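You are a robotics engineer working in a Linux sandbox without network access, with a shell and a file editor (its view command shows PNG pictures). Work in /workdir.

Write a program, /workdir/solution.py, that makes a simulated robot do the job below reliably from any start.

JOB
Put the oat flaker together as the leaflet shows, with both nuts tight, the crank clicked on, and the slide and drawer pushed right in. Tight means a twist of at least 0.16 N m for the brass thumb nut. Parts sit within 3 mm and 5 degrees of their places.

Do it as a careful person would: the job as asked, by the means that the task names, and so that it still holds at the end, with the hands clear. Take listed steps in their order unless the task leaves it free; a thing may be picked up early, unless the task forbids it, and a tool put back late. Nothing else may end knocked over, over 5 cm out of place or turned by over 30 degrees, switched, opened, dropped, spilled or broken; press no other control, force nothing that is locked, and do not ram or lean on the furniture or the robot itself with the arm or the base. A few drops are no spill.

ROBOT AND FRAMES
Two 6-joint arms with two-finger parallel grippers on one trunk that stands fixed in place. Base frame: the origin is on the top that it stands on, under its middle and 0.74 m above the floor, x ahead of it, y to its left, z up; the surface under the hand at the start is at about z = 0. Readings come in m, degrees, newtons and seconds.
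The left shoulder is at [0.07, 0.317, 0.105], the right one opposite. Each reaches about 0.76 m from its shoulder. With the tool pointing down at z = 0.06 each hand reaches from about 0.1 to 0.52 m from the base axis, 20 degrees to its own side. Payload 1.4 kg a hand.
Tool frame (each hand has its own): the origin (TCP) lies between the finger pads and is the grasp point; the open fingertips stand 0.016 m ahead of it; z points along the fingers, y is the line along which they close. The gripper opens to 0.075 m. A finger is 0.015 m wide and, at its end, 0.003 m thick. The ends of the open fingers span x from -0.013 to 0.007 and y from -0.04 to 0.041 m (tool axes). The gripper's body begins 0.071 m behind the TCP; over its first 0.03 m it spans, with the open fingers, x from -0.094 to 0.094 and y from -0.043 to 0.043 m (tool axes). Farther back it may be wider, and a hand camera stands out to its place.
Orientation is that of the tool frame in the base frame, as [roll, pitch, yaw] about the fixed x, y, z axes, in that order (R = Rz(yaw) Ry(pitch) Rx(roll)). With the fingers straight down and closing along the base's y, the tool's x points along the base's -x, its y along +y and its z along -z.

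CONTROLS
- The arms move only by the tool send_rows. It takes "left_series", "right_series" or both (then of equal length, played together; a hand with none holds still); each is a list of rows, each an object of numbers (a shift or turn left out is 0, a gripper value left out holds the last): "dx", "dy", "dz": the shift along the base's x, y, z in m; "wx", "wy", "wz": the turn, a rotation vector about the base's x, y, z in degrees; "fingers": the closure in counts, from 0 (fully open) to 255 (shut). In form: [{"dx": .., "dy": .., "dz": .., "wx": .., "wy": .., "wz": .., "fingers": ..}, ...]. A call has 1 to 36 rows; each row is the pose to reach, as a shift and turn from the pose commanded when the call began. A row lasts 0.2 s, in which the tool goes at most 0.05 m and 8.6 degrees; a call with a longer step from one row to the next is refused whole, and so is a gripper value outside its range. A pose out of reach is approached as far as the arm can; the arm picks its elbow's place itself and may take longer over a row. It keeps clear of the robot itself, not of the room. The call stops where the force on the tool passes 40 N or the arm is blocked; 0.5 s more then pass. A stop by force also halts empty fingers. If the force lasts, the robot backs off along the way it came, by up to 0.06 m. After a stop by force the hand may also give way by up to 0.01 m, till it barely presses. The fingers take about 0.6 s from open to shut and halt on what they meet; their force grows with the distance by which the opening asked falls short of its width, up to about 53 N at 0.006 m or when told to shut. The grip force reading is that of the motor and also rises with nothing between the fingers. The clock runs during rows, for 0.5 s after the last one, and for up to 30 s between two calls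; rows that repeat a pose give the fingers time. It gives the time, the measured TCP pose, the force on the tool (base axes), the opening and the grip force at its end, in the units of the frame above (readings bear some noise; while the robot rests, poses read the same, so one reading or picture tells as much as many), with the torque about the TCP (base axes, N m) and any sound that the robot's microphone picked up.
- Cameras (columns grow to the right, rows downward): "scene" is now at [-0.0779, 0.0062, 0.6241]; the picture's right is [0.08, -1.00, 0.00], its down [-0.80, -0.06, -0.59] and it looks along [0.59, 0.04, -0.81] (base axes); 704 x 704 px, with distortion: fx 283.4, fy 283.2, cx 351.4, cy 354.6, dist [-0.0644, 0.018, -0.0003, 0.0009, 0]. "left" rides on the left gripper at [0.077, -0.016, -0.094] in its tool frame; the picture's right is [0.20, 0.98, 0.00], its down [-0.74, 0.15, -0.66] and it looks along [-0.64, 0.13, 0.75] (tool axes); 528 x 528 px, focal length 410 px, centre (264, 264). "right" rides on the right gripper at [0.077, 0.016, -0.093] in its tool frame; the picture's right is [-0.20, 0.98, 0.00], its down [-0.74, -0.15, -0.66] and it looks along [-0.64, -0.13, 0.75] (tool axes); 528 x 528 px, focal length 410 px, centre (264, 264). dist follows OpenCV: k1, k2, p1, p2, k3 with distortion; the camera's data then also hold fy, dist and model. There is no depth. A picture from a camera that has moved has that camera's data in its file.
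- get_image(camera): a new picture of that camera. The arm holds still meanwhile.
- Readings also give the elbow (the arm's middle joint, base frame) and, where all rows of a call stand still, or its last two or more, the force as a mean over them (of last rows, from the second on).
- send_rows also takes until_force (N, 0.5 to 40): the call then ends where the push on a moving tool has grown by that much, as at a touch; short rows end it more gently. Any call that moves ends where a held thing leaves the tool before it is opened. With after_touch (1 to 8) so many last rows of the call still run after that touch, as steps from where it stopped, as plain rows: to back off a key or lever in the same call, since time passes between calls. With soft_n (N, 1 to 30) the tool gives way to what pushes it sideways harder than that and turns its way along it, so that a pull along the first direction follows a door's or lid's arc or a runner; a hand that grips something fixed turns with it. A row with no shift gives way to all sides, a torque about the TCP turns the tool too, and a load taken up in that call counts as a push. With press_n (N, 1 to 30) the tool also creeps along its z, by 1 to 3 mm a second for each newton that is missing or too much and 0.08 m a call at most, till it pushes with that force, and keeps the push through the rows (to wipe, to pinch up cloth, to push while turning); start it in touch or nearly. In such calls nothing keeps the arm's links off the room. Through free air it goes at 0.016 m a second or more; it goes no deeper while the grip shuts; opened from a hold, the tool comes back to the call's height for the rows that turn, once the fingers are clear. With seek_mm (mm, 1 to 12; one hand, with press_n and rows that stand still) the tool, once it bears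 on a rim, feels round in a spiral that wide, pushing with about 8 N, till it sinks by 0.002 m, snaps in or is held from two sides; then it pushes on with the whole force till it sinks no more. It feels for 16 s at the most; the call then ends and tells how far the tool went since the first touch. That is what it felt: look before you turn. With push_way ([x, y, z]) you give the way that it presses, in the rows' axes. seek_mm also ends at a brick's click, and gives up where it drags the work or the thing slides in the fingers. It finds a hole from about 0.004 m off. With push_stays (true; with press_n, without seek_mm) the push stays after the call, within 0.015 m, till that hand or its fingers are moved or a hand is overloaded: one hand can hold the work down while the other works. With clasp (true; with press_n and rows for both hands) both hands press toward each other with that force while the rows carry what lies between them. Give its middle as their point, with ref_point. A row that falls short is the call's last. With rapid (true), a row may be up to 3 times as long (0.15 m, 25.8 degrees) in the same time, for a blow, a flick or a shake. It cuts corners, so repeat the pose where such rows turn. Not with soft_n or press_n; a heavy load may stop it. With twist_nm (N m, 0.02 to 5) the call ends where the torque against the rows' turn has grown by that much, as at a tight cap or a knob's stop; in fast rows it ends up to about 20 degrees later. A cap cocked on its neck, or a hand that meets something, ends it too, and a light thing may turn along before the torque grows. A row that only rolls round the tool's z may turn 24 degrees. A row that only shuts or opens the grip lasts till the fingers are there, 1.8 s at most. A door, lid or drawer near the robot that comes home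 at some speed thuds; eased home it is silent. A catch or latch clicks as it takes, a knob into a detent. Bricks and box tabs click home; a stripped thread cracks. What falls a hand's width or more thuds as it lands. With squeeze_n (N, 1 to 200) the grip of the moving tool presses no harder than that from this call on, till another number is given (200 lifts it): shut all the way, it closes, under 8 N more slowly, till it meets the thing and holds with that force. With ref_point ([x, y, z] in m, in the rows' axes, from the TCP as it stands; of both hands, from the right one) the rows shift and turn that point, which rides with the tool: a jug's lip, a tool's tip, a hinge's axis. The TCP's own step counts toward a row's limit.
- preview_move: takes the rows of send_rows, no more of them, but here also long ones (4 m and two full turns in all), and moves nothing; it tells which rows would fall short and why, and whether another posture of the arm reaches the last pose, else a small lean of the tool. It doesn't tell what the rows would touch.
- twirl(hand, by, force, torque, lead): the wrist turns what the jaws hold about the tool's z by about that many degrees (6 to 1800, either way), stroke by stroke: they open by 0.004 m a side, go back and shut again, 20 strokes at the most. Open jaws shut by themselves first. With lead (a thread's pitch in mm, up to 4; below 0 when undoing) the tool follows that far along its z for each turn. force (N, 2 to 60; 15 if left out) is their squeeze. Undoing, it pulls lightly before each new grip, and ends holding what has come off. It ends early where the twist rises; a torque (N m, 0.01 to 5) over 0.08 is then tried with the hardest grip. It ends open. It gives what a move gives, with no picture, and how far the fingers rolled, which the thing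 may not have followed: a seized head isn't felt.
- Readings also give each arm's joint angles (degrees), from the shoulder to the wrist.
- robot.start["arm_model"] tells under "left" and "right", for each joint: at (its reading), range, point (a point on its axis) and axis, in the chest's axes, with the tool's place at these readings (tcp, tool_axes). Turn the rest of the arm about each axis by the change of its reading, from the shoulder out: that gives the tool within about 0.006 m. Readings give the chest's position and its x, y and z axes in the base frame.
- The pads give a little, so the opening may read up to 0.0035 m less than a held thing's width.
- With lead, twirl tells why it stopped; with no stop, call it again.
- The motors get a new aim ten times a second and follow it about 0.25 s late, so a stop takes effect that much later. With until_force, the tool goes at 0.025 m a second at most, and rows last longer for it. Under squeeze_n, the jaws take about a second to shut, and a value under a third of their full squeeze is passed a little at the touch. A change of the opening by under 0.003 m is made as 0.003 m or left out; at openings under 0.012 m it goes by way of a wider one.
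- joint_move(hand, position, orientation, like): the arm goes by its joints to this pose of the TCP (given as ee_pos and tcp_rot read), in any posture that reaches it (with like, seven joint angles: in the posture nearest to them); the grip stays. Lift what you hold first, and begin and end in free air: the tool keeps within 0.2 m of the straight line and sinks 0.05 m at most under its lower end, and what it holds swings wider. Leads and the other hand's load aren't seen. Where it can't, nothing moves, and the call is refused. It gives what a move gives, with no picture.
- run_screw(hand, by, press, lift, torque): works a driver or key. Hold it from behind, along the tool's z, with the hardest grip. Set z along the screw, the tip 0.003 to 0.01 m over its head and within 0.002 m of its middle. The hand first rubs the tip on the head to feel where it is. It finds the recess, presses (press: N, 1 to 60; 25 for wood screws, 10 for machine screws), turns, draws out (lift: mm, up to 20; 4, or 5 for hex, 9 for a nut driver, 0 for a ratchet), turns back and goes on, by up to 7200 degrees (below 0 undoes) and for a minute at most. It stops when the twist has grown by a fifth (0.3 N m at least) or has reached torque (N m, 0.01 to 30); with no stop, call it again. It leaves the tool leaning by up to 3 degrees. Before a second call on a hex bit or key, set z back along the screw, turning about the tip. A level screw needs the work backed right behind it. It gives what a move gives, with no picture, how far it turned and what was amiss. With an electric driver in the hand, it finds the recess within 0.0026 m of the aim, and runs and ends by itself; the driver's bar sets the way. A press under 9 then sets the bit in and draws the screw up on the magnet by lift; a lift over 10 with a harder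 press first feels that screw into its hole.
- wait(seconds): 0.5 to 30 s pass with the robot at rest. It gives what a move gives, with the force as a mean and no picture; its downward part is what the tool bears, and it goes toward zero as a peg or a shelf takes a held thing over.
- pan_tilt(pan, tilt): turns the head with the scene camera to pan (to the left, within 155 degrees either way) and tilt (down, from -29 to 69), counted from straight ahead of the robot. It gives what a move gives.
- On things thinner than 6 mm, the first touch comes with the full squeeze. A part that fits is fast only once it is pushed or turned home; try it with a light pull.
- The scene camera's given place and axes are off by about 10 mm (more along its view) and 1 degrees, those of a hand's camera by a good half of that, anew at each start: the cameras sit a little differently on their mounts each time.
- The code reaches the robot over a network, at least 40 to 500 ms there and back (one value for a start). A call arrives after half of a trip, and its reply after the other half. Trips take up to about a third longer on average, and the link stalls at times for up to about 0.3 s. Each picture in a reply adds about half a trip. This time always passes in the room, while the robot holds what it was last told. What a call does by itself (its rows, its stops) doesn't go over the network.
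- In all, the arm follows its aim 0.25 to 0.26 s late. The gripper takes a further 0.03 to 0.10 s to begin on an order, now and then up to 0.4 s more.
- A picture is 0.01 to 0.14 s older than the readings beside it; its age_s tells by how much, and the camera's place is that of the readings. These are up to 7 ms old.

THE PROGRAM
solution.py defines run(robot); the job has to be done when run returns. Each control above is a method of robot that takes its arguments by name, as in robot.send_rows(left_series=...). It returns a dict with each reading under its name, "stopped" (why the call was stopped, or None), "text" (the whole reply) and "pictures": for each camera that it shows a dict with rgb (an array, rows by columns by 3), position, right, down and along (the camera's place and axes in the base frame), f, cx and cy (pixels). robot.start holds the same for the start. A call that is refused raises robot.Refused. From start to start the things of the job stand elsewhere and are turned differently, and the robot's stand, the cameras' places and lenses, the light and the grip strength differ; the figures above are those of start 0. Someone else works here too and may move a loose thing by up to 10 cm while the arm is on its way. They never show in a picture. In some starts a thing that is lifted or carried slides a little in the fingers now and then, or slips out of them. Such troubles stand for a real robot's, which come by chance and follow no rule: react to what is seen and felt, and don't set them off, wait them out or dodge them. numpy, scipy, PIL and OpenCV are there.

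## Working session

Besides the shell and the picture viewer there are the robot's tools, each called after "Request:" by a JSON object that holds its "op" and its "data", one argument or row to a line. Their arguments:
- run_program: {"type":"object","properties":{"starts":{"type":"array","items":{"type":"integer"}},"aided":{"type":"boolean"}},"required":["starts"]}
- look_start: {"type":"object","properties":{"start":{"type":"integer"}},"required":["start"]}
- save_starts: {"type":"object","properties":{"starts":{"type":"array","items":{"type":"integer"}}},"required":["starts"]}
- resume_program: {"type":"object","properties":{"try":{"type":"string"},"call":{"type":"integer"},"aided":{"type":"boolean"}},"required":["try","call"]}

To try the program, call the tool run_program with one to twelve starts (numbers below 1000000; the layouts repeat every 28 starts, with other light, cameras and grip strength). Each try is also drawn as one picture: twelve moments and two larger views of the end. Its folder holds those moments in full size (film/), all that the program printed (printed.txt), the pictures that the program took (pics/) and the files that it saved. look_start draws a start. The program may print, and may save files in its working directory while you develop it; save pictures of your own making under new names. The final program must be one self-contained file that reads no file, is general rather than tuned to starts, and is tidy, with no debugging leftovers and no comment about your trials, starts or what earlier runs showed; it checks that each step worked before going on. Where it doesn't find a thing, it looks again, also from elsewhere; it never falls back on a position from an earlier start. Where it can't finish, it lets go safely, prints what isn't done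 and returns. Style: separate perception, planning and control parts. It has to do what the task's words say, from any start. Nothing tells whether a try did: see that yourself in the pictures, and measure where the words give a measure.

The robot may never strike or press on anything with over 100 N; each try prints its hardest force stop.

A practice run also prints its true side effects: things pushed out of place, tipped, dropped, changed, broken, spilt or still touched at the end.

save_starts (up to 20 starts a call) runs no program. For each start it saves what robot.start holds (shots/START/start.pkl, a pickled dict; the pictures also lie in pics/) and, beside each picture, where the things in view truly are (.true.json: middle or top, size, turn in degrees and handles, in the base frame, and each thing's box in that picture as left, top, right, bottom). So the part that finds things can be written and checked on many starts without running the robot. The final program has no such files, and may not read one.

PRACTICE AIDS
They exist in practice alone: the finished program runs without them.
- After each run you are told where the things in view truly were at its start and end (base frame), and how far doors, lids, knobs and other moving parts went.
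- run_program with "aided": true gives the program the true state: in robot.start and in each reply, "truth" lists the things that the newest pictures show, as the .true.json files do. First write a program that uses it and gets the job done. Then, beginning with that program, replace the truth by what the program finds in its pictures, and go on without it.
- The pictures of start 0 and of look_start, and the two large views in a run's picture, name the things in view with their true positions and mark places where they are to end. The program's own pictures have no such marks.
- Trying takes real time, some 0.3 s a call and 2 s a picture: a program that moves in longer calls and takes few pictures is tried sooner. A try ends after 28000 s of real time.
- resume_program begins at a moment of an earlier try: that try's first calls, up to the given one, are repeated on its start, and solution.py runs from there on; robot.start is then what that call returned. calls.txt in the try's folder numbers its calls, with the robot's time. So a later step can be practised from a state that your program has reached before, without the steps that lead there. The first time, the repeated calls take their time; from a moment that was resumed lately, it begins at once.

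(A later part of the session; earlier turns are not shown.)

```bash
cd /workdir && cat src/g_perception.py src/g_survey.py
```

```text
# =====================================================================================
# Perception: where the things and the hands are
# =====================================================================================

HAND_SPREADS = np.array([0.002, 0.002, 0.002, 0.4, 0.4, 0.4])
ON_TABLE = np.array([0.01, 0.01, 0.0001, 0.05, 0.05, 10])
AS_GRASPED = np.array([0.0005, 0.0001, 0.0005, 0.12, 0.15, 0.12])
IN_HAND = np.array([0.004, 0.0005, 0.004, 0.7, 6, 0.7])
ANYHOW = np.array([0.004, 0.004, 0.004, 5, 5, 5])


def hiding_shapes(world, picture, thing):
    """The other things, in the camera's frame, that may stand in front of a thing."""
    back = inverse(picture.pose)
    target = apply(back, thing.middle)
    found = []
    for other in world.things:
        middle = apply(back, other.middle)
        along = np.clip(middle @ target / (target @ target), 0, 1)
        if other is not thing and not other.shape.clear and other.kind.name != "obstacle" \
                and norm(middle - along * target) < other.shape.radius + along * thing.shape.radius:
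            found.append((other.shape, back @ other.pose, 0.0))
    return found


class Adjustment:
    """Fits things, and the hands that carry them and the cameras, to pictures taken at rest.

    free maps each thing that may be out of place to its spreads: in the base's axes, or in the tool's
    if it is held.  The anchors are taken as they are.
    """

    def __init__(self, world, pictures, free, anchors=(), hands=HAND_SPREADS, reaches=(16, 6, 4, 3, 2, 2)):
        self.free, self.things = list(free), list(free) + list(anchors)
        carriers = [picture.arm for picture in pictures] + [thing.holder for thing in free]
        self.arms = [arm for arm in world.arms if arm in carriers]
        self.tools = {arm: displaced(arm.pose, -arm.correction) for arm in self.arms}
        self.before = {thing: (thing.grip if thing.holder else thing.place, thing.middle) for thing in free}
        pairs = [(picture, thing, hiding_shapes(world, picture, thing)) for thing in self.things for picture in pictures]

        def layout(x):
            self._unpack(x)
            eyes = {p: inverse(self.hands[p.arm] @ p.arm.camera if p.arm else p.pose) for p in pictures}
            return [(p, thing.shape, eyes[p] @ self.poses.get(thing, thing.place), others) for p, thing, others in pairs]

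        start = np.concatenate([arm.correction for arm in self.arms] + [np.zeros(6 * len(free))])
        self.fit = Fit(layout, np.concatenate([hands] * len(self.arms) + list(free.values())), start, reaches)
        counts = np.reshape(self.fit.counts, (len(self.things), -1))
        supports = np.reshape(self.fit.supports, counts.shape)
        self.count = dict(zip(self.things, counts.sum(1)))
        self.support = dict(zip(self.things, (supports * counts).sum(1) / np.maximum(counts.sum(1), 1e-6)))

    def _unpack(self, x):
        steps = x.reshape(-1, 6)
        self.corrections = dict(zip(self.arms, steps))
        self.hands = {arm: displaced(self.tools[arm], step) for arm, step in self.corrections.items()}
        self.poses, self.grips = {}, {}
        for thing, step in zip(self.free, steps[len(self.arms):]):
            T, middle = self.before[thing]
            if thing.holder:
                self.grips[thing] = displaced(np.eye(4), step) @ T
                self.poses[thing] = self.hands[thing.holder] @ self.grips[thing]
            else:
                self.poses[thing] = displaced(pose(middle), step) @ pose(-middle) @ T

    def accept(self):
        for arm, step in self.corrections.items():
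            arm.correction = step.copy()
        for thing in self.free:
            if thing.holder:
                thing.grip = self.grips[thing]
            else:
                thing.place = self.poses[thing]


def spun(thing, yaw, offset=(0, 0, 0)):
    """A thing's pose after a turn about the upright through its middle, and a shift."""
    return pose(thing.middle + offset) @ turn(Z, yaw) @ pose(-thing.middle) @ thing.place


def table_guesses(world, picture, thing, yaws, reach, keep=4):
    """Poses on the table, within the reach of where a thing is believed to lie, that suit the picture."""
    eye, back, height = picture.pose[:3, 3], inverse(picture.pose), thing.middle[2]
    distance = norm(thing.middle - eye)
    away = unit((thing.middle - eye) * [1, 1, 0])
    step = 4 * distance ** 2 / (picture.f * thing.shape.radius)
    steps = np.arange(-(reach // step), reach // step + 1) * step
    guesses = [back @ spun(thing, yaw, away * d) for yaw in yaws for d in steps]
    window = min(reach * picture.f / distance + 8, 150)
    found = []
    for _, T in slide_search(picture, thing.shape, guesses, window, 5, hiding_shapes(world, picture, thing), 4 * keep):
        T = picture.pose @ T
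        ray = apply(T, thing.shape.middle) - eye
        spot = eye + ray * (height - eye[2]) / min(ray[2], -1e-3)
        place = spun(thing, yaw_of(T @ inverse(thing.place)), spot - thing.middle)
        if all(norm(difference(place, other) * [1, 1, 1, 0, 0, 0.0004]) > 0.003 for other in found):
            found.append(place)
    return found[:keep]


def find_on_table(world, picture, thing, yaws, reach):
    """The best fit of a thing on the table, near where it is believed to lie."""
    believed, best = thing.place, None
    for place in table_guesses(world, picture, thing, yaws, reach):
        thing.place = place
        trial = Adjustment(world, [picture], {thing: ON_TABLE}, reaches=(12, 9, 6, 4, 3, 2, 2))
        if best is None or trial.support[thing] > best.support[thing]:
            best = trial
    thing.place = believed
    return best


def find_in_hand(world, pictures, thing, anchors=()):
    """Fits a held thing, which stays as it was grasped unless the pictures clearly show otherwise."""
    thing.grip = thing.grasped
    best = Adjustment(world, pictures, {thing: AS_GRASPED}, anchors)
    slipped = Adjustment(world, pictures, {thing: IN_HAND}, anchors, reaches=(24, 12, 8, 6, 4, 3, 2, 2))
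    if slipped.support[thing] > best.support[thing] + 0.1:
        best, thing.grasped = slipped, slipped.grips[thing]
    best.accept()
    return best


def find_in_seat(world, picture, thing, seat):
    """The best fit of a part that was let go somewhere on the way into its seat."""
    trials = []
    for short in np.arange(0, seat.depth + 0.002, 0.004)[:8]:
        thing.place = seat.out_by(short)
        trials.append(Adjustment(world, [picture], {thing: ANYHOW / 4}, [world.frame], reaches=(10, 6, 4, 3, 2, 2)))
    return max(trials, key=lambda trial: trial.support[thing])


def find_anyhow(picture, shape, T, spreads, window, count=60):
    """The best fit of a shape that is about at T in the camera's frame: its support and its pose."""
    random = np.random.default_rng(0)
    guesses = [nudged(T, random.normal(0, spreads) * (k > 0), shape.middle) for k in range(count)]
    best = (0.0, T)
    for _, guess in slide_search(picture, shape, guesses, window, 6, keep=4):
        fit = Fit(lambda x: [(picture, shape, nudged(guess, x, shape.middle), ())], spreads, reaches=(8, 6, 4, 3, 2, 2))
        best = max(best, (fit.supports[0], fit.items[0][2]), key=lambda pair: pair[0])
        if best[0] > 0.7:
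            break
    return best


def camera_on_hand(arm, picture):
    """Where the camera sits on the hand, found from the outline of the fingers; and how well that fits."""
    picture.blockers = []
    outline, T = outline_shape(arm.opening / MM), inverse(arm.nominal_camera)
    spreads = np.array([0.004, 0.004, 0.008, 0.5, 0.5, 0.5])
    guesses = [pose(step) @ T for step in np.random.default_rng(0).normal(0, 1.3 * spreads[:3], (300, 3))]
    fits = [Fit(lambda x: [(picture, outline, displaced(np.eye(4), x) @ T, ())], spreads,
                np.r_[(guess @ inverse(T))[:3, 3], 0, 0, 0], (12, 8, 5, 3, 2))
            for _, guess in slide_search(picture, outline, guesses, 8, 6)]
    best = max(fits, key=lambda fit: fit.supports[0])
    return best.supports[0], inverse(best.items[0][2])


class Calibration:
    """Finds the frame's place and the errors of both arms from sightings of the frame."""

    NOISE = np.array([0.0005] * 3 + [0.12] * 3)
    FRAME_SPREADS = np.array([0.03, 0.03, 3.0])

    def __init__(self, world):
        self.world, self.first_guess = world, world.frame.place
        self.sightings = {arm: [] for arm in world.arms}
        self.x = np.zeros(3 + 2 * len(Kinematics.ERROR_SPREADS))

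    def add(self, arm, frame_in_camera):
        self.sightings[arm].append((arm.joints, inverse(arm.camera @ frame_in_camera)))
        self.x = least_squares(self._misfit, self.x, loss="soft_l1", f_scale=2.0, max_nfev=8).x
        self.world.frame.place, models = self._models(self.x)
        for each, model in zip(self.world.arms, models):
            each.kin = model

    def _models(self, x):
        dx, dy, yaw = x[:3] * self.FRAME_SPREADS
        errors = Kinematics.USUAL_ERRORS + x[3:].reshape(2, -1) * Kinematics.ERROR_SPREADS
        return (shift(dx, dy) @ self.first_guess @ turn(Z, yaw),
                [Kinematics(arm.nominal.description, e) for arm, e in zip(self.world.arms, errors)])

    def _misfit(self, x):
        frame, models = self._models(x)
        rows = [x]
        for arm, model in zip(self.world.arms, models):
            if self.sightings[arm]:
                joints, tools = map(np.array, zip(*self.sightings[arm]))
                expected, seen = model.chain(joints)[0], frame @ tools
                turned = Rotation.from_matrix(seen[:, :3, :3] @ expected[:, :3, :3].transpose(0, 2, 1))
                miss = np.c_[seen[:, :3, 3] - expected[:, :3, 3], turned.as_rotvec(degrees=True)]
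                rows.append((miss / self.NOISE).ravel())
        return np.concatenate(rows)


class Cameras:
    """Takes the pictures, and tells each one where it was taken from and which hands are in the way."""

    def __init__(self, robot, world):
        self.robot, self.world = robot, world
        self.head_error = np.eye(4)

    def of_head(self, pan=0):
        self.robot.pan_tilt(pan=pan, tilt=54)
        picture = Picture(self.robot.get_image(camera="scene")["pictures"]["scene"])
        picture.pose = picture.pose @ self.head_error
        return self._with_hands(picture)

    def align_head(self, picture):
        """Learns from the frame how the head's camera sits, and puts right what was placed by its picture."""
        frame, spreads = self.world.frame, np.array([0.002, 0.002, 0.004, 0.25, 0.25, 0.25])
        believed = inverse(picture.pose) @ frame.place
        support, seen = find_anyhow(picture, FRAME, believed, 2 * spreads, 25, 10)
        if support < 0.5:
            return
        fit = Fit(lambda x: [(picture, FRAME, displaced(np.eye(4), x) @ believed, ())], spreads,
                  difference(np.eye(4), seen @ inverse(believed)))
        self.head_error = inverse(displaced(np.eye(4), fit.x))
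        back, picture.pose = inverse(picture.pose), picture.pose @ self.head_error
        for thing in self.world.things:
            if thing.kind.name in KINDS and thing is not frame:
                spot = picture.on_table(picture.project(apply(back, thing.middle)), thing.middle[2])
                thing.place = spun(thing, yaw_of(picture.pose @ back), spot - thing.middle)

    def of_hand(self, arm):
        picture = Picture(self.robot.get_image(camera=arm.side)["pictures"][arm.side])
        arm.read_pose = picture.pose @ inverse(arm.nominal_camera)
        picture.arm, picture.pose = arm, arm.pose @ arm.camera
        return self._with_hands(picture)

    def _with_hands(self, picture):
        picture.blockers = [(hand_shape(int(round(arm.opening / MM))), inverse(picture.pose) @ arm.pose,
                             0.001 if arm is picture.arm else 0.002) for arm in self.world.arms]
        return picture
# =====================================================================================
# Perception: taking stock of the table
# =====================================================================================


def disc(radius):
    return cv2.getStructuringElement(cv2.MORPH_ELLIPSE, (2 * radius + 1,) * 2)


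def best_apart(rated, kind, count):
    """The best of some pairs of a score and a pose, leaving out those that are much the same."""
    chosen = []
    for _, place in sorted(rated, key=lambda pair: -pair[0]):
        if len(chosen) < count and all(norm(apply(place - other, kind.shape.middle)) > 0.15 * kind.shape.radius
                                       or np.abs(place - other)[:3, :3].max() > 0.1 for other in chosen):
            chosen.append(place)
    return chosen


class Stocktaking:
    """Explains what stands out from the table in one picture, thing by thing.

    Its map is 1 where something is still unexplained, -1 on the bare table and 0 where nothing can be told,
    as beyond the table's far edge.
    """

    def __init__(self, world, picture):
        self.world, self.picture, self.back = world, picture, inverse(picture.pose)
        bare = (picture.tints[..., 0] > 0.72) & (np.abs(picture.tints[..., 1]) < 0.12)
        self.map = np.where(bare, -1, 1).astype(np.float32)
        spots = picture.on_table(np.dstack(np.meshgrid(*[np.arange(picture.size)] * 2)))
        if world.table is None:
            world.table = self._table_edges(bare, spots)
        self.beyond = (spots[..., 0] > world.table[1, 0]).astype(np.float32)
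        self.map[((spots[..., :2] < world.table[0]) | (spots[..., :2] > world.table[1])).any(-1)] = 0
        for shape, T, _ in picture.blockers:
            self._cross_out(shape, T, 0.003)
        for arm in world.arms:
            self._cross_out(arm_shape(arm), self.back, 0.0)
        for thing in world.things:
            if thing.shape.depth(apply(inverse(thing.pose), picture.pose[None, :3, 3]))[0] > 0.02:
                self._cross_out(thing.shape, self.back @ thing.pose, 0.004)

    @staticmethod
    def _table_edges(bare, spots):
        within = bare & (np.abs(spots[..., 0] - 0.5) < 0.45) & (np.abs(spots[..., 1]) < 1)
        labels = ndimage.label(cv2.morphologyEx(within.astype(np.uint8), cv2.MORPH_OPEN, disc(3)))[0]
        points = spots[labels == np.argmax(np.bincount(labels[labels > 0]))]
        return np.percentile(points[:, :2], [0.2, 99.8], axis=0) + [[0, 0.03], [-0.02, -0.03]]

    def _cross_out(self, shape, T, margin):
        pixels = margin * self.picture.f / max(apply(T, shape.middle)[2], 0.1)
        self.map[cv2.dilate(self.picture.outline(shape, T), disc(int(pixels + 1))) > 0] = 0

    def _seeds(self, kind, lying, count):
        """Spots on the table where there is a patch of about the right size."""
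        step = max(0.004, kind.shape.radius / 4)
        xs, ys = (np.arange(low, high, step) for low, high in self.world.table.T)
        spots = np.array([(x, y, min(apply(lying, kind.shape.middle)[2], 0.065)) for x in xs for y in ys])
        points = apply(self.back, spots)
        keep = (points[:, 2] > 0.05) & self.picture.inside(self.picture.project(points))
        spots, points = spots[keep], points[keep]
        pixels, radii = self.picture.project(points), kind.shape.radius * self.picture.f / points[:, 2:]
        sums = cv2.integral(np.maximum(self.map, 0))

        def mean(part):
            (a, b), (c, d) = (np.clip(pixels + sign * part * radii + 1, 0, self.picture.size).astype(int).T for sign in BOTH)
            return (sums[b, a] - sums[b, c] - sums[d, a] + sums[d, c]) / np.maximum((a - c) * (b - d), 1)

        merit, chosen = mean(0.5) - 1.3 * mean(1.6) + 0.5 * mean(1.0), []
        while len(chosen) < count and len(merit) and merit.max() > 0.03:
            chosen.append(spots[np.argmax(merit)])
            merit[np.linalg.norm(spots - chosen[-1], axis=1) < kind.shape.radius] = 0
        return chosen

    def _slide(self, shape, place, window):
        """Slides a shape's outline over the map; gives the best contrast and the pose that has it."""
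        T = self.back @ place
        pixels, middle = self.picture.project(apply(T, shape.corners)), apply(place, shape.middle)
        extent = np.ptp(pixels, axis=0).max()
        scale = 1 + int(extent // 60)
        reach = int(window * extent / scale)
        corner = np.floor(pixels.min(0)) - 4 * scale
        width, height = (np.ptp(pixels, axis=0) / scale).astype(int) + 10
        inside = self.picture.outline(shape, T, np.zeros((height, width), np.uint8), corner, scale)
        around = cv2.dilate(inside, disc(3)) - inside
        inside, around = ((mask / max(2 * mask.sum(), 1)).astype(np.float32) for mask in (inside, around))
        warp = np.c_[scale * np.eye(2), corner - reach * scale + (scale - 1) / 2]

        def overlap(image, kernel):
            patch = cv2.warpAffine(image, warp, (width + 2 * reach, height + 2 * reach),
                                   flags=cv2.INTER_LINEAR | cv2.WARP_INVERSE_MAP)
            return cv2.matchTemplate(patch, kernel, cv2.TM_CCORR)

        tall = overlap(self.beyond, inside) if middle[2] > 0.03 else 0
        _, contrast, _, best = cv2.minMaxLoc(overlap(self.map, inside - around) + tall)
        pixel = self.picture.project(apply(self.back, middle)) + scale * (np.array(best) - reach)
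        return contrast, pose(self.picture.on_table(pixel, middle[2]) - middle) @ place

    def _fitted(self, kind, place):
        """The pose that the picture's edges make of a guess, and how well they bear it out."""
        thing = Thing(kind, place)
        pixels = kind.shape.radius * self.picture.f / apply(self.back, thing.middle)[2]
        reaches = (20, 8) * int(pixels > 60) + (8,) * int(pixels > 25) + (5, 3, 2, 2)
        fit = Adjustment(self.world, [self.picture], {thing: ON_TABLE * (1 + (pixels > 60))}, hands=HAND_SPREADS / 100,
                         reaches=reaches)
        return fit.poses[thing], fit.support[thing]

    def _score(self, kind, place, support):
        outline = self.picture.outline(kind.shape, self.back @ place) > 0
        fresh = outline & (self.map > 0)
        if fresh.sum() < 0.15 * outline.sum() or not fresh.any():
            return 0.0
        odd = 0.0 if kind.tint is None else max(0.0, norm(self.picture.tints[fresh].mean(0) - kind.tint) - 0.15)
        return self._slide(kind.shape, place, 0)[0] + 0.7 * support - odd

    def candidates(self, kind, poses):
        """Fitted poses, each with its support, for a kind of thing that lies in one of these ways."""
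        found = []
        for lying in poses:
            for spot in self._seeds(kind, lying, 6 + kind.count):
                yaws = kind.yaws(lying, 15, 180 if self.world.frame else kind.facing)
                trials = [self._slide(kind.shape, kind.at(spot, yaw, lying), 0.3) for yaw in yaws]
                found += sorted(trials, key=lambda pair: -pair[0])[:3]
        found = [self._slide(kind.shape, place, 0.1) for place in best_apart(found, kind, 24)]
        return [self._fitted(kind, place) for place in best_apart(found, kind, 4 + 4 * kind.count)]

    def _take(self, name, place):
        self._cross_out(self.world.add(name, place).shape, self.back @ place, 0.004)

    def missing(self, kind):
        return len(self.world.named(kind.name)) < kind.count

    def find(self, kinds, tumbled=False, least=0.7):
        """Lets the missing kinds compete for what is unexplained, and adds the winners to the world."""
        entries = [[np.inf, kind, *found] for kind in filter(self.missing, kinds)
                   for found in self.candidates(kind, kind.lying if tumbled else kind.lying[:1])]
        while entries:
            entry = max(entries, key=lambda each: each[0])
            bound, kind, place, support = entry
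            entry[0] = self._score(kind, place, support) if self.missing(kind) else 0.0
            if entry[0] < least:
                entries = [each for each in entries if each is not entry]
            elif entry[0] >= bound:
                log('found', kind.name, round(entry[0], 2), apply(place, kind.shape.middle) * 1e3) if self.world.frame or entry[0] < 1 else 0  #D
                self._take(kind.name, place)
                for name, T in STANDS.get(kind.name, ()):
                    self._take(name, place @ T)

    def find_all(self):
        """The first stocktaking: everything lies as it was set out, the rollers and guards on their stands."""
        stood = [name for members in STANDS.values() for name, _ in members]
        kinds = [kind for kind in KINDS.values() if kind.name not in stood and kind.name not in STANDS]
        for name, members in STANDS.items():
            stand = KINDS[name]
            shape = merged([(stand.shape, np.eye(4))] + [(KINDS[member].shape, T) for member, T in members])
            kinds.append(Kind(name, shape, tint=stand.tint, alike=stand.alike, facing=stand.facing))
        for least in (1.1, 1.0, 0.85, 0.7):
            self.find(kinds, least=least)


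def arm_shape(arm):
    """A rough hull of an arm's links, in the base frame."""
    joints = [arm.kin.mount[:3, 3], *arm.kin.chain(arm.joints)[1][0]]
    ball = np.vstack([sign * np.eye(3) for sign in BOTH] + [np.array(list(itertools.product(BOTH, repeat=3))) * 0.58]) * 0.042
    return Shape([Solid(np.vstack([a + ball, b + ball]) / MM, 0) for a, b in zip(joints, joints[1:])])
```

```bash
cd /workdir && cat src/h_planning.py src/h_seats.py
```

```text
# =====================================================================================
# Planning: room around the arms, paths, places to look from, grasps
# =====================================================================================

LINK_RADII = np.array([0.05, 0.055, 0.045, 0.045, 0.045, 0.045])


def link_points(links):
    shoulder, elbow, pitch, wrist = links.transpose(1, 0, 2)
    return np.stack([(shoulder + elbow) / 2, elbow, (2 * elbow + pitch) / 3, (elbow + 2 * pitch) / 3, pitch, wrist], 1)


def placed_points(poses, spheres):
    return np.einsum("nij,sj->nsi", poses[:, :3, :3], spheres[:, :3]) + poses[:, None, :3, 3]


class Space:
    """The room that one arm has: the table, all things but the skipped ones, and the other arm."""

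    FAR = 0.06

    def __init__(self, world, arm, skip=(), alone=False):
        self.arm, self.kin = arm, arm.kin
        self.bodies = [(thing.shape, inverse(thing.pose), thing.middle) for thing in world.things
                       if thing.holder is not arm and thing not in skip]
        other = world.other(arm)
        T, links = other.kin.chain(other.joints)
        feet = [(*a.kin.mount[:2, 3], z, 0.06) for a in world.arms for z in (0.02, 0.09)]
        spheres = other.spheres()
        self.balls = np.array(feet) if alone else np.vstack([
            feet, np.c_[link_points(links)[0], LINK_RADII], np.c_[placed_points(T, spheres)[0], spheres[:, 3]][spheres[:, 3] > 0.003]])

    def distance(self, points, radii):
        """The least gap for each row of spheres."""
        flat, radii = points.reshape(-1, 3), np.tile(radii, len(points))
        gap = np.minimum(flat[:, 2] - radii, self.FAR)
        tree = cKDTree(flat, balanced_tree=False, compact_nodes=False)
        for shape, back, middle in self.bodies:
            near = np.array(tree.query_ball_point(middle, shape.radius + 2 * self.FAR), int)
            local = apply(back, flat[near])
            beyond = np.maximum(np.maximum(shape.low - local, local - shape.high), 0)
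            close = np.sqrt((beyond * beyond).sum(1)) - radii[near] < gap[near]
            near = near[close]
            gap[near] = np.minimum(gap[near], shape.distance(local[close]) - radii[near])
        low, high = flat.min(0) - 2 * self.FAR, flat.max(0) + 2 * self.FAR
        for ball in self.balls[((self.balls[:, :3] > low - 0.06) & (self.balls[:, :3] < high + 0.06)).all(1)]:
            away = flat - ball[:3]
            gap = np.minimum(gap, np.sqrt((away * away).sum(1)) - radii - ball[3])
        return gap.reshape(len(points), -1).min(1)

    def hand_room(self, poses, spheres):
        return self.distance(placed_points(np.asarray(poses).reshape(-1, 4, 4), spheres), spheres[:, 3])

    def room(self, joints, spheres):
        """The least gap that the arm, with these spheres for its hand, has at each row of joints."""
        T, links = self.kin.chain(joints)
        hand, arm = placed_points(T, spheres), link_points(links)
        gap = self.distance(np.concatenate([hand, arm[:, 1:]], 1), np.r_[spheres[:, 3], LINK_RADII[1:]])
        for centre in (arm[:, 0], arm[:, 1]):
            gap = np.minimum(gap, (np.linalg.norm(hand - centre[:, None], axis=2) - spheres[:, 3] - 0.05).min(1))
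        return gap


class PathPlanner:
    """Finds joint paths for one arm, whose hand and load are given as spheres in the tool frame."""

    def __init__(self, space, spheres):
        self.space, self.kin, self.spheres = space, space.kin, spheres
        self.random = np.random.default_rng(0)

    def room(self, joints):
        return self.space.room(joints, self.spheres)

    @staticmethod
    def _line(a, b):
        return a + (b - a) * np.linspace(0, 1, int(np.abs((b - a) * [1, 1, 1, 0.7, 0.6, 0.4]).max() / 1.5) + 2)[:, None]

    def path(self, start, goal, margin):
        """Joint rows from start to goal that keep the margin, save where they leave and arrive."""
        ends = np.array([start, goal])
        end_room = self.room(ends) - 0.003
        end_tips = self.kin.chain(ends)[0][:, :3, 3]

        def free(a, b):
            rows = self._line(a, b)
            away = np.linalg.norm(self.kin.chain(rows)[0][:, None, :3, 3] - end_tips, axis=2)
            needed = np.minimum(margin, (end_room + 0.2 * away).min(1))
            return all((self.room(rows[part]) >= needed[part]).all() for part in (slice(1, None, 5), slice(None)))

        if free(start, goal):
            return self._line(start, goal)
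        route = self._shortest([start, goal] + self._via_points(start, goal, margin), free)
        return None if route is None else np.vstack([self._line(a, b) for a, b in zip(route, route[1:])])

    def _via_points(self, start, goal, margin):
        found = []
        for q in (start, goal):
            T = self.kin.tool_pose(q)
            backed = [T @ shift(z=-d) for d in (0.04, 0.08)] + [lifted(T, d) for d in (0.03, 0.06, 0.1)]
            joints, slack = self.kin.solve(backed + [shift(x=-d) @ T for d in (0.03, 0.06)])
            found += list(joints[slack > 0])
        for part in np.linspace(0, 1, 5):
            q = start + part * (goal - start)
            found += [q - [0, up, bend, 0, 0, 0] for up, bend in ((8, 8), (15, 5), (5, 20), (20, 25), (35, 10), (25, -15))]
            found += list(q + self.random.normal([0, -12, -12, 0, 0, 0], [15, 15, 15, 15, 10, 10], (5, 6)))
        found = np.clip(found, self.kin.low + 2, self.kin.high - 2)
        found[:, 2] = np.maximum(found[:, 2], 32)
        return list(found[self.room(found) > margin / 2])

    @staticmethod
    def _shortest(nodes, free):
        """Cheapest route from node 0 to node 1; edges are only tested when a route needs them."""
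        nodes = np.array(nodes)
        cost = np.linalg.norm((nodes[:, None] - nodes) * [1, 1, 1, 0.6, 0.6, 0.4], axis=2) + 5
        tested = set()
        for _ in range(300):
            total, before = dijkstra(cost, indices=0, return_predecessors=True)
            if not np.isfinite(total[1]):
                return None
            route = [1]
            while route[-1] != 0:
                route.append(before[route[-1]])
            for edge in zip(route, route[1:]):
                if edge not in tested and not free(nodes[edge[0]], nodes[edge[1]]):
                    cost[edge] = cost[edge[::-1]] = 0
                    break
                tested.update((edge, edge[::-1]))
            else:
                return nodes[route[::-1]]
        return None


VIEW_TURNS = np.array([turn(Z, yaw) @ turn(Y, -pitch) @ turn(X, lean) @ FINGERS_DOWN for yaw in range(-180, 180, 15)
                       for pitch in range(-30, 61, 10) for lean in range(-45, 46, 15)])


def viewpoints(world, arm, target, distance, elevation, azimuth=None, room=0.02, skip=(), limit=3):
    """Tool poses from which the hand's camera sees the target, the best first.

    The camera should look down by the elevation and, if one is given, toward the azimuth.
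    """
    ranges = distance * np.array([1.0, 1.15, 1.35])
    poses = np.repeat(VIEW_TURNS, len(ranges), axis=0)
    ranges = np.tile(ranges, len(VIEW_TURNS))
    sight = poses[:, :3, :3] @ arm.camera[:3, :3] @ unit([0, -0.17, 1])
    eyes = target - sight * ranges[:, None]
    poses[:, :3, 3] = eyes - poses[:, :3, :3] @ arm.camera[:3, 3]
    q, slack = arm.kin.solve(poses)
    cost = np.abs(np.degrees(np.arcsin(-sight[:, 2])) - elevation) + 60 * (ranges / distance - 1)
    cost += 0.04 * np.abs(q - arm.joints).sum(1) + 0.1 * np.abs(q[:, 4] - 90)
    if azimuth is not None:
        cost += 0.7 * np.abs(wrap(np.degrees(np.arctan2(sight[:, 1], sight[:, 0])) - azimuth))
    order = np.flatnonzero(slack > 3)
    order = order[np.argsort(cost[order])]
    space, spheres, found = Space(world, arm), arm.spheres(), []
    hiding = Space(world, arm, skip, alone=True)
    for batch in np.array_split(order, max(1, len(order) // 25)):
        if len(batch) == 0 or len(found) >= limit:
            break
        batch = batch[space.room(q[batch], spheres) > room]
        for i in batch:
            line = eyes[i] + np.linspace(0, 0.88, 25)[:, None] * (target - eyes[i])
            if len(found) < limit and hiding.distance(line[None], np.zeros(len(line)))[0] > 0.004:
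                found.append(poses[i])
    return found


def paced(kin, joints, room):
    """Thins a dense joint path out to rows of one time step each, shorter where there is little room."""
    poses = kin.chain(joints)[0]
    moves = np.diff(poses[:, :3, 3], axis=0)
    turned = Rotation.from_matrix(poses[1:, :3, :3] @ poses[:-1, :3, :3].transpose(0, 2, 1)).magnitude()
    lengths = np.maximum(np.linalg.norm(moves, axis=1), 0.33 * turned)
    time = np.r_[0, np.cumsum(lengths / np.clip(0.012 + 0.9 * np.minimum(room[1:], room[:-1]), 0.012, 0.044) + 1e-9)]
    ticks = np.linspace(0, time[-1], int(time[-1]) + 2)[1:]
    return np.stack([np.interp(ticks, time, column) for column in joints.T], 1)


class Stop:
    """A pose of a thing where it is taken or left.

    way is the shift that takes the open hand clear of there, and gap is how far each finger opens.
    The route lists poses that the thing passes through in the hand, the farthest first.
    """

    def __init__(self, place, way, gap, route=None):
        self.place, self.way, self.gap = place, np.asarray(way, float), gap
        self.route = route or [pose(way) @ place]


Move = collections.namedtuple("Move", "arm grasp source target")


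def table_stop(thing, place):
    height = np.ptp(apply(place, thing.shape.corners)[:, 2])
    return Stop(place, Z * (0.012 + min(height, 0.022)), 0.006)


class Grasping:
    """Rates the grasps of one thing, for one arm."""

    def __init__(self, world, arm, thing):
        self.arm, self.kind = arm, thing.kind
        self.space = Space(world, arm, [thing], alone=True)
        self.known = {}

    def costs(self, stop):
        """What each grasp costs at a stop, as far as is known; infinite where it cannot be done."""
        if stop not in self.known:
            tools = stop.place @ self.kind.grasps
            q, slack = self.arm.kin.solve(tools)
            camera = tools[:, 2] @ self.arm.nominal_camera[:, 3]
            able = (slack > 2.5) & (camera > 0.022)
            for place in stop.route + [pose(stop.way) @ stop.place]:
                slack[able] = np.minimum(slack[able], self.arm.kin.solve(place @ self.kind.grasps[able])[1])
                able &= slack > 2.5
            lean = np.degrees(np.arccos(np.clip(-tools[:, 2, 2], -1, 1)))
            cost = self.kind.costs / 2 + 0.3 * np.maximum(10 - slack, 0) + 0.02 * np.abs(q[:, 4] - 90) + 0.03 * lean
            self.known[stop] = np.where(able, cost, np.inf), set()
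        return self.known[stop][0]

    def check(self, stop, grasp):
        """Adds the cost for want of room to one grasp; tells whether that was still to do."""
        costs, checked = self.known[stop]
        if grasp in checked:
            return False
        checked.add(grasp)
        tool = stop.place @ self.kind.grasps[grasp]
        joints = self.arm.kin.solve([pose(stop.way * part) @ tool for part in (0, 0.3, 0.6, 1)])[0]
        room = self.space.room(joints, self.arm.spheres(self.kind.widths[grasp] + 2 * stop.gap)).min()
        if room > 0 and len(stop.route) > 1:
            joints = self.arm.kin.solve(np.array(stop.route) @ self.kind.grasps[grasp])[0]
            room = min(room, self.space.room(joints, self.arm.spheres(self.kind.widths[grasp])).min())
        costs[grasp] += np.inf if room < 0.0005 else 1500 * max(0.003 - room, 0) + 150 * max(0.01 - room, 0)
        return True


def cheapest_moves(graspings, source, targets, halts=(), limit=np.inf):
    """The cheapest chain of moves from the source to a target, by way of halts on the table; or None."""
    stops = [source, *halts, *targets]
    first_target, size = 1 + len(halts), len(graspings[0].kind.grasps)

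    def row(k):
        return np.concatenate([grasping.costs(stops[k]) for grasping in graspings])

    costs = np.array([row(k) for k in range(len(stops))])
    links = np.array([(costs + costs[k]).min(1) for k in range(len(stops))]) + 10
    for _ in range(1200):
        total, before = dijkstra(np.where(np.arange(len(stops))[:, None] < first_target, links, np.inf),
                                 indices=0, return_predecessors=True)
        chain = [first_target + int(np.argmin(total[first_target:]))]
        if not total[chain[0]] < limit:
            return None
        while chain[0] != 0:
            chain.insert(0, before[chain[0]])
        moves, changed = [], set()
        for a, b in zip(chain, chain[1:]):
            which, grasp = divmod(int(np.argmin(costs[a] + costs[b])), size)
            moves.append(Move(graspings[which].arm, grasp, stops[a], stops[b]))
            changed.update(k for k in (a, b) if graspings[which].check(stops[k], grasp))
        if not changed:
            return moves
        for k in changed:
            costs[k] = row(k)
            links[k] = links[:, k] = (costs + costs[k]).min(1) + 10
    return None


def free_spots(world, thing, count=6):
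    """Points on the table, within easy reach and apart from each other, where a thing has room."""
    spots = np.array([(x, y, 0.0) for x in np.arange(0.14, 0.47, 0.02) for y in np.arange(-0.5, 0.51, 0.02)])
    others = [other for other in world.things if other is not thing]
    room = np.min([np.min([other.shape.distance(apply(inverse(other.pose), spots + [0, 0, z])) for other in others], 0)
                   for z in (0.005, 0.05, 0.1)], axis=0) - thing.shape.radius
    reach = np.array([np.linalg.norm(spots - arm.kin.mount[:3, 3], axis=1) for arm in world.arms])
    merit = np.minimum(room, 0.08) - 0.5 * np.abs(reach.min(0) - 0.3) + 0.03 * (reach.max(0) < 0.42)
    merit[(room < 0.012) | (reach.min(0) < 0.2)] = -np.inf
    chosen = []
    while len(chosen) < count and np.isfinite(merit.max()):
        chosen.append(spots[np.argmax(merit)])
        merit[np.linalg.norm(spots - chosen[-1], axis=1) < 0.1] = -np.inf
    return chosen


def table_halts(world, thing):
    kind = thing.kind
    return [table_stop(thing, kind.at(spot, yaw, lying)) for spot in free_spots(world, thing)
            for lying in kind.lying[:1] for yaw in kind.yaws(lying, 22.5)]


def plan_moves(world, thing, targets):
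    """Moves that bring a loose thing to one of the targets, setting it down on the way if need be."""
    graspings = [Grasping(world, arm, thing) for arm in world.arms]
    source = table_stop(thing, thing.place)
    moves = cheapest_moves(graspings, source, targets, limit=26)
    if moves is None:
        moves = cheapest_moves(graspings, source, targets, table_halts(world, thing))
    return moves
# =====================================================================================
# Planning: the places of the parts in the flaker, and the ways into them
# =====================================================================================

AXLE_HEIGHT, CLAMP_TOP, GUARD_TOP = SLOT_FLOOR + 9.6, CHEEK_TOP + 17, GROOVE_FLOOR + 60


class Seat(Stop):
    """The place of a part, given in millimetres in the axes of what takes it, and the way into it.

    The part goes in by the depth along inward.  The entry lists shifts, and turns about its leading edge,
    from the pose in which that edge is at the mouth: the first hovers over it and the last is well in.
    The hand lets go where the part is still out by so much; the rest is a push.
    """

    def __init__(self, base, origin, alike, inward, depth, edge, entry, out=0, way=(0, 0, 30), gap=3):
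        self.axes, self.edge = base[:3, :3], apply(base, np.add(origin, edge) * MM)
        self.inward, self.depth, self.entry = self.axes @ inward, depth * MM, np.array(entry, float)
        self.home = base @ pose(np.array(origin) * MM) @ alike
        route = [pose(-0.012 * self.inward) @ self.at(self.entry[0]), self.at(self.entry[2]), self.at(self.entry[-1])]
        super().__init__(self.out_by(out * MM), self.axes @ way * MM, gap * MM, route)

    def out_by(self, length):
        return pose(-length * self.inward) @ self.home

    def at(self, row):
        moved = self.edge + self.axes @ row[:3] * MM - self.depth * self.inward
        return pose(moved) @ turn(self.axes @ row[3:], 1.0) @ pose(-self.edge) @ self.home

    def out(self, place):
        """How far the leading edge of a part in this pose still has to go."""
        return (self.edge - apply(place @ inverse(self.home), self.edge)) @ self.inward


def slot_entry(inward, side, tilt, offset, weave):
    """Dips one edge into a slot, sweeps it to the wall on that side, weaves along it and sets the part straight."""
    rows = [(-offset, -4, 0, 1), (-offset, 0, 0, 1), (-offset, 2.6, 0, 1), (-offset / 2, 2.8, 0, 1), (0.5, 3, 0, 1),
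            (3.5, 3.2, 0, 1), (4, 3.4, 0.6, 1), (4, 3.6, 1, 1), (4, 3.8, 0, 1), (4, 4, -1, 0.9), (4, 5, 0, 0.7),
            (4, 6.5, 0.4, 0.5), (3, 8.5, -0.3, 0.3), (2, 10.5, 0, 0.15)]
    across = np.cross(side, inward)
    return [np.r_[side * sweep + inward * into + across * weave * off, across * tilt * part] for sweep, into, off, part in rows]


def corner_entry(inward, sides, tilts, offsets, deep):
    """Dips one corner in, sweeps it into the corner of the hole, and takes out the second tilt, then the first."""
    rows = [(-1, -1, -4, 1, 1), (-1, -1, 0, 1, 1), (-1, -1, 2.5, 1, 1), (0, 0, 3, 1, 1), (3, 3, 3.3, 1, 1),
            (4, 4, 3.6, 1, 0.65), (4, 4, 3.8, 1, 0.3), (4, 3, 4, 1, -0.1), (4, 2, 4.5, 0.8, -0.2), (4, 0, 5.5, 0.6, 0),
            (3, -1, 7, 0.4, 0), (2, 1, 9, 0.2, 0), (1, 0, 12, 0.05, 0), (0, 0, 15, 0, 0)]
    rows, sides = np.array(rows), np.array(sides)
    sweeps = np.where(np.arange(len(rows))[:, None] < 3, -np.array(offsets), rows[:, :2])
    return np.c_[sweeps @ sides + np.outer(np.minimum(rows[:, 2], deep), inward), rows[:, 3:] * tilts @ np.cross(sides, inward)]


def peg_entry(inward, side, tilt, deep):
    """Hooks the low rim of a hole over a peg, draws it against the peg from that side and sets the part straight."""
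    rows = [(1.5, -4, 1), (1.5, -1, 1), (1.5, 1, 1), (1, 2.2, 1), (-1.5, 2.6, 1), (-4, 3, 1), (-5, 3.5, 0.8),
            (-4, 4.5, 0.5), (-2, 0.7 * deep, 0.25), (0, deep, 0)]
    return [np.r_[side * sweep + inward * into, np.cross(side, inward) * tilt * part] for sweep, into, part in rows]


def straight_entry(inward, deep):
    return [np.r_[inward * into, 0, 0, 0] for into in (-4, 0, deep / 3, 2 * deep / 3, deep)]


def bush_seats(frame, end, side):
    return [Seat(frame, (end * SLOT_X, side * STUD_Y, SLOT_FLOOR), alike, -Z, CHEEK_TOP - SLOT_FLOOR, 8 * end * X,
                 slot_entry(-Z, end * X, 18, 4.5, 5)) for alike in HALF_TURNS]


def roller_seats(frame, end, name):
    return [Seat(frame, (end * SLOT_X, 0, AXLE_HEIGHT), alike, -Z, 17, -4 * Z, straight_entry(-Z, 11), gap=2)
            for alike in KINDS[name].alike]


def guard_seats(frame, end):
    return [Seat(frame, (end * GROOVE_X, 0, GROOVE_FLOOR), alike, -Z, CHEEK_TOP - GROOVE_FLOOR, (-1.9, 43.5 * side, 0),
                 corner_entry(-Z, (-X, side * Y), (24, 6), (1.9, 1.8), 15), gap=2) for alike in HALF_TURNS for side in BOTH]


def clamp_seats(frame, side):
    return [Seat(frame, (0, side * STUD_Y, CHEEK_TOP), alike, -Z, STUD_TOP - CHEEK_TOP, (0, 0, 0), peg_entry(-Z, -X, 12, 9))
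            for alike in HALF_TURNS]


def nut_seats(frame, side):
    return [Seat(frame, (0, side * STUD_Y, CLAMP_TOP), alike, -Z, STUD_TOP - CLAMP_TOP, (0, 0, 0), peg_entry(-Z, -X, 12, 7))
            for alike in KINDS["nut"].alike]


def crank_seats(frame):
    return [Seat(frame, (-SLOT_X, -80, AXLE_HEIGHT), np.eye(4), Y, 12, (0, 0, 0), peg_entry(Y, side, 10, 8), way=(-25, -8, 0))
            for side in (X, -X)]


def hopper_seats(frame):
    return [Seat(frame, (0, 0, GUARD_TOP), np.eye(4), -Z, 5, (-35.5, 0, -5), corner_entry(-Z, (-X, Y), (6, 0), (3.5, 0), 6.5))]


def slide_seats(hopper):
    return [Seat(hopper, (-40, 0, 19.6), np.eye(4), X, 78, (78, 25.5 * side, 3.5 * (level > 0)),
                 corner_entry(X, (level * Z, side * Y), (15, 8), (1.8, 3), 15), out=35, way=(-15, 0, 20))
            for side in BOTH for level in BOTH]


def drawer_seats(frame):
    return [Seat(frame, (-CHEEK_END, 0, BASE_TOP + 1.5), np.eye(4), X, 91.2, (91.2, 38.3 * side, 0),
                 np.array(slot_entry(X, side * Y, 8, 5, 0)) * [2, 1, 1, 1, 1, 1] + [0, 0, 2, 0, 0, 0], out=45)
            for side in BOTH]


def lid_seats(hopper):
    return [Seat(hopper, (0, 0, 107), alike, -Z, 5, (-53, 53 * side, -5), corner_entry(-Z, (-X, side * Y), (5, 4), (2.5, 2.5), 6.5),
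                 way=(-15, 0, 15)) for alike in KINDS["lid"].alike for side in BOTH]
```

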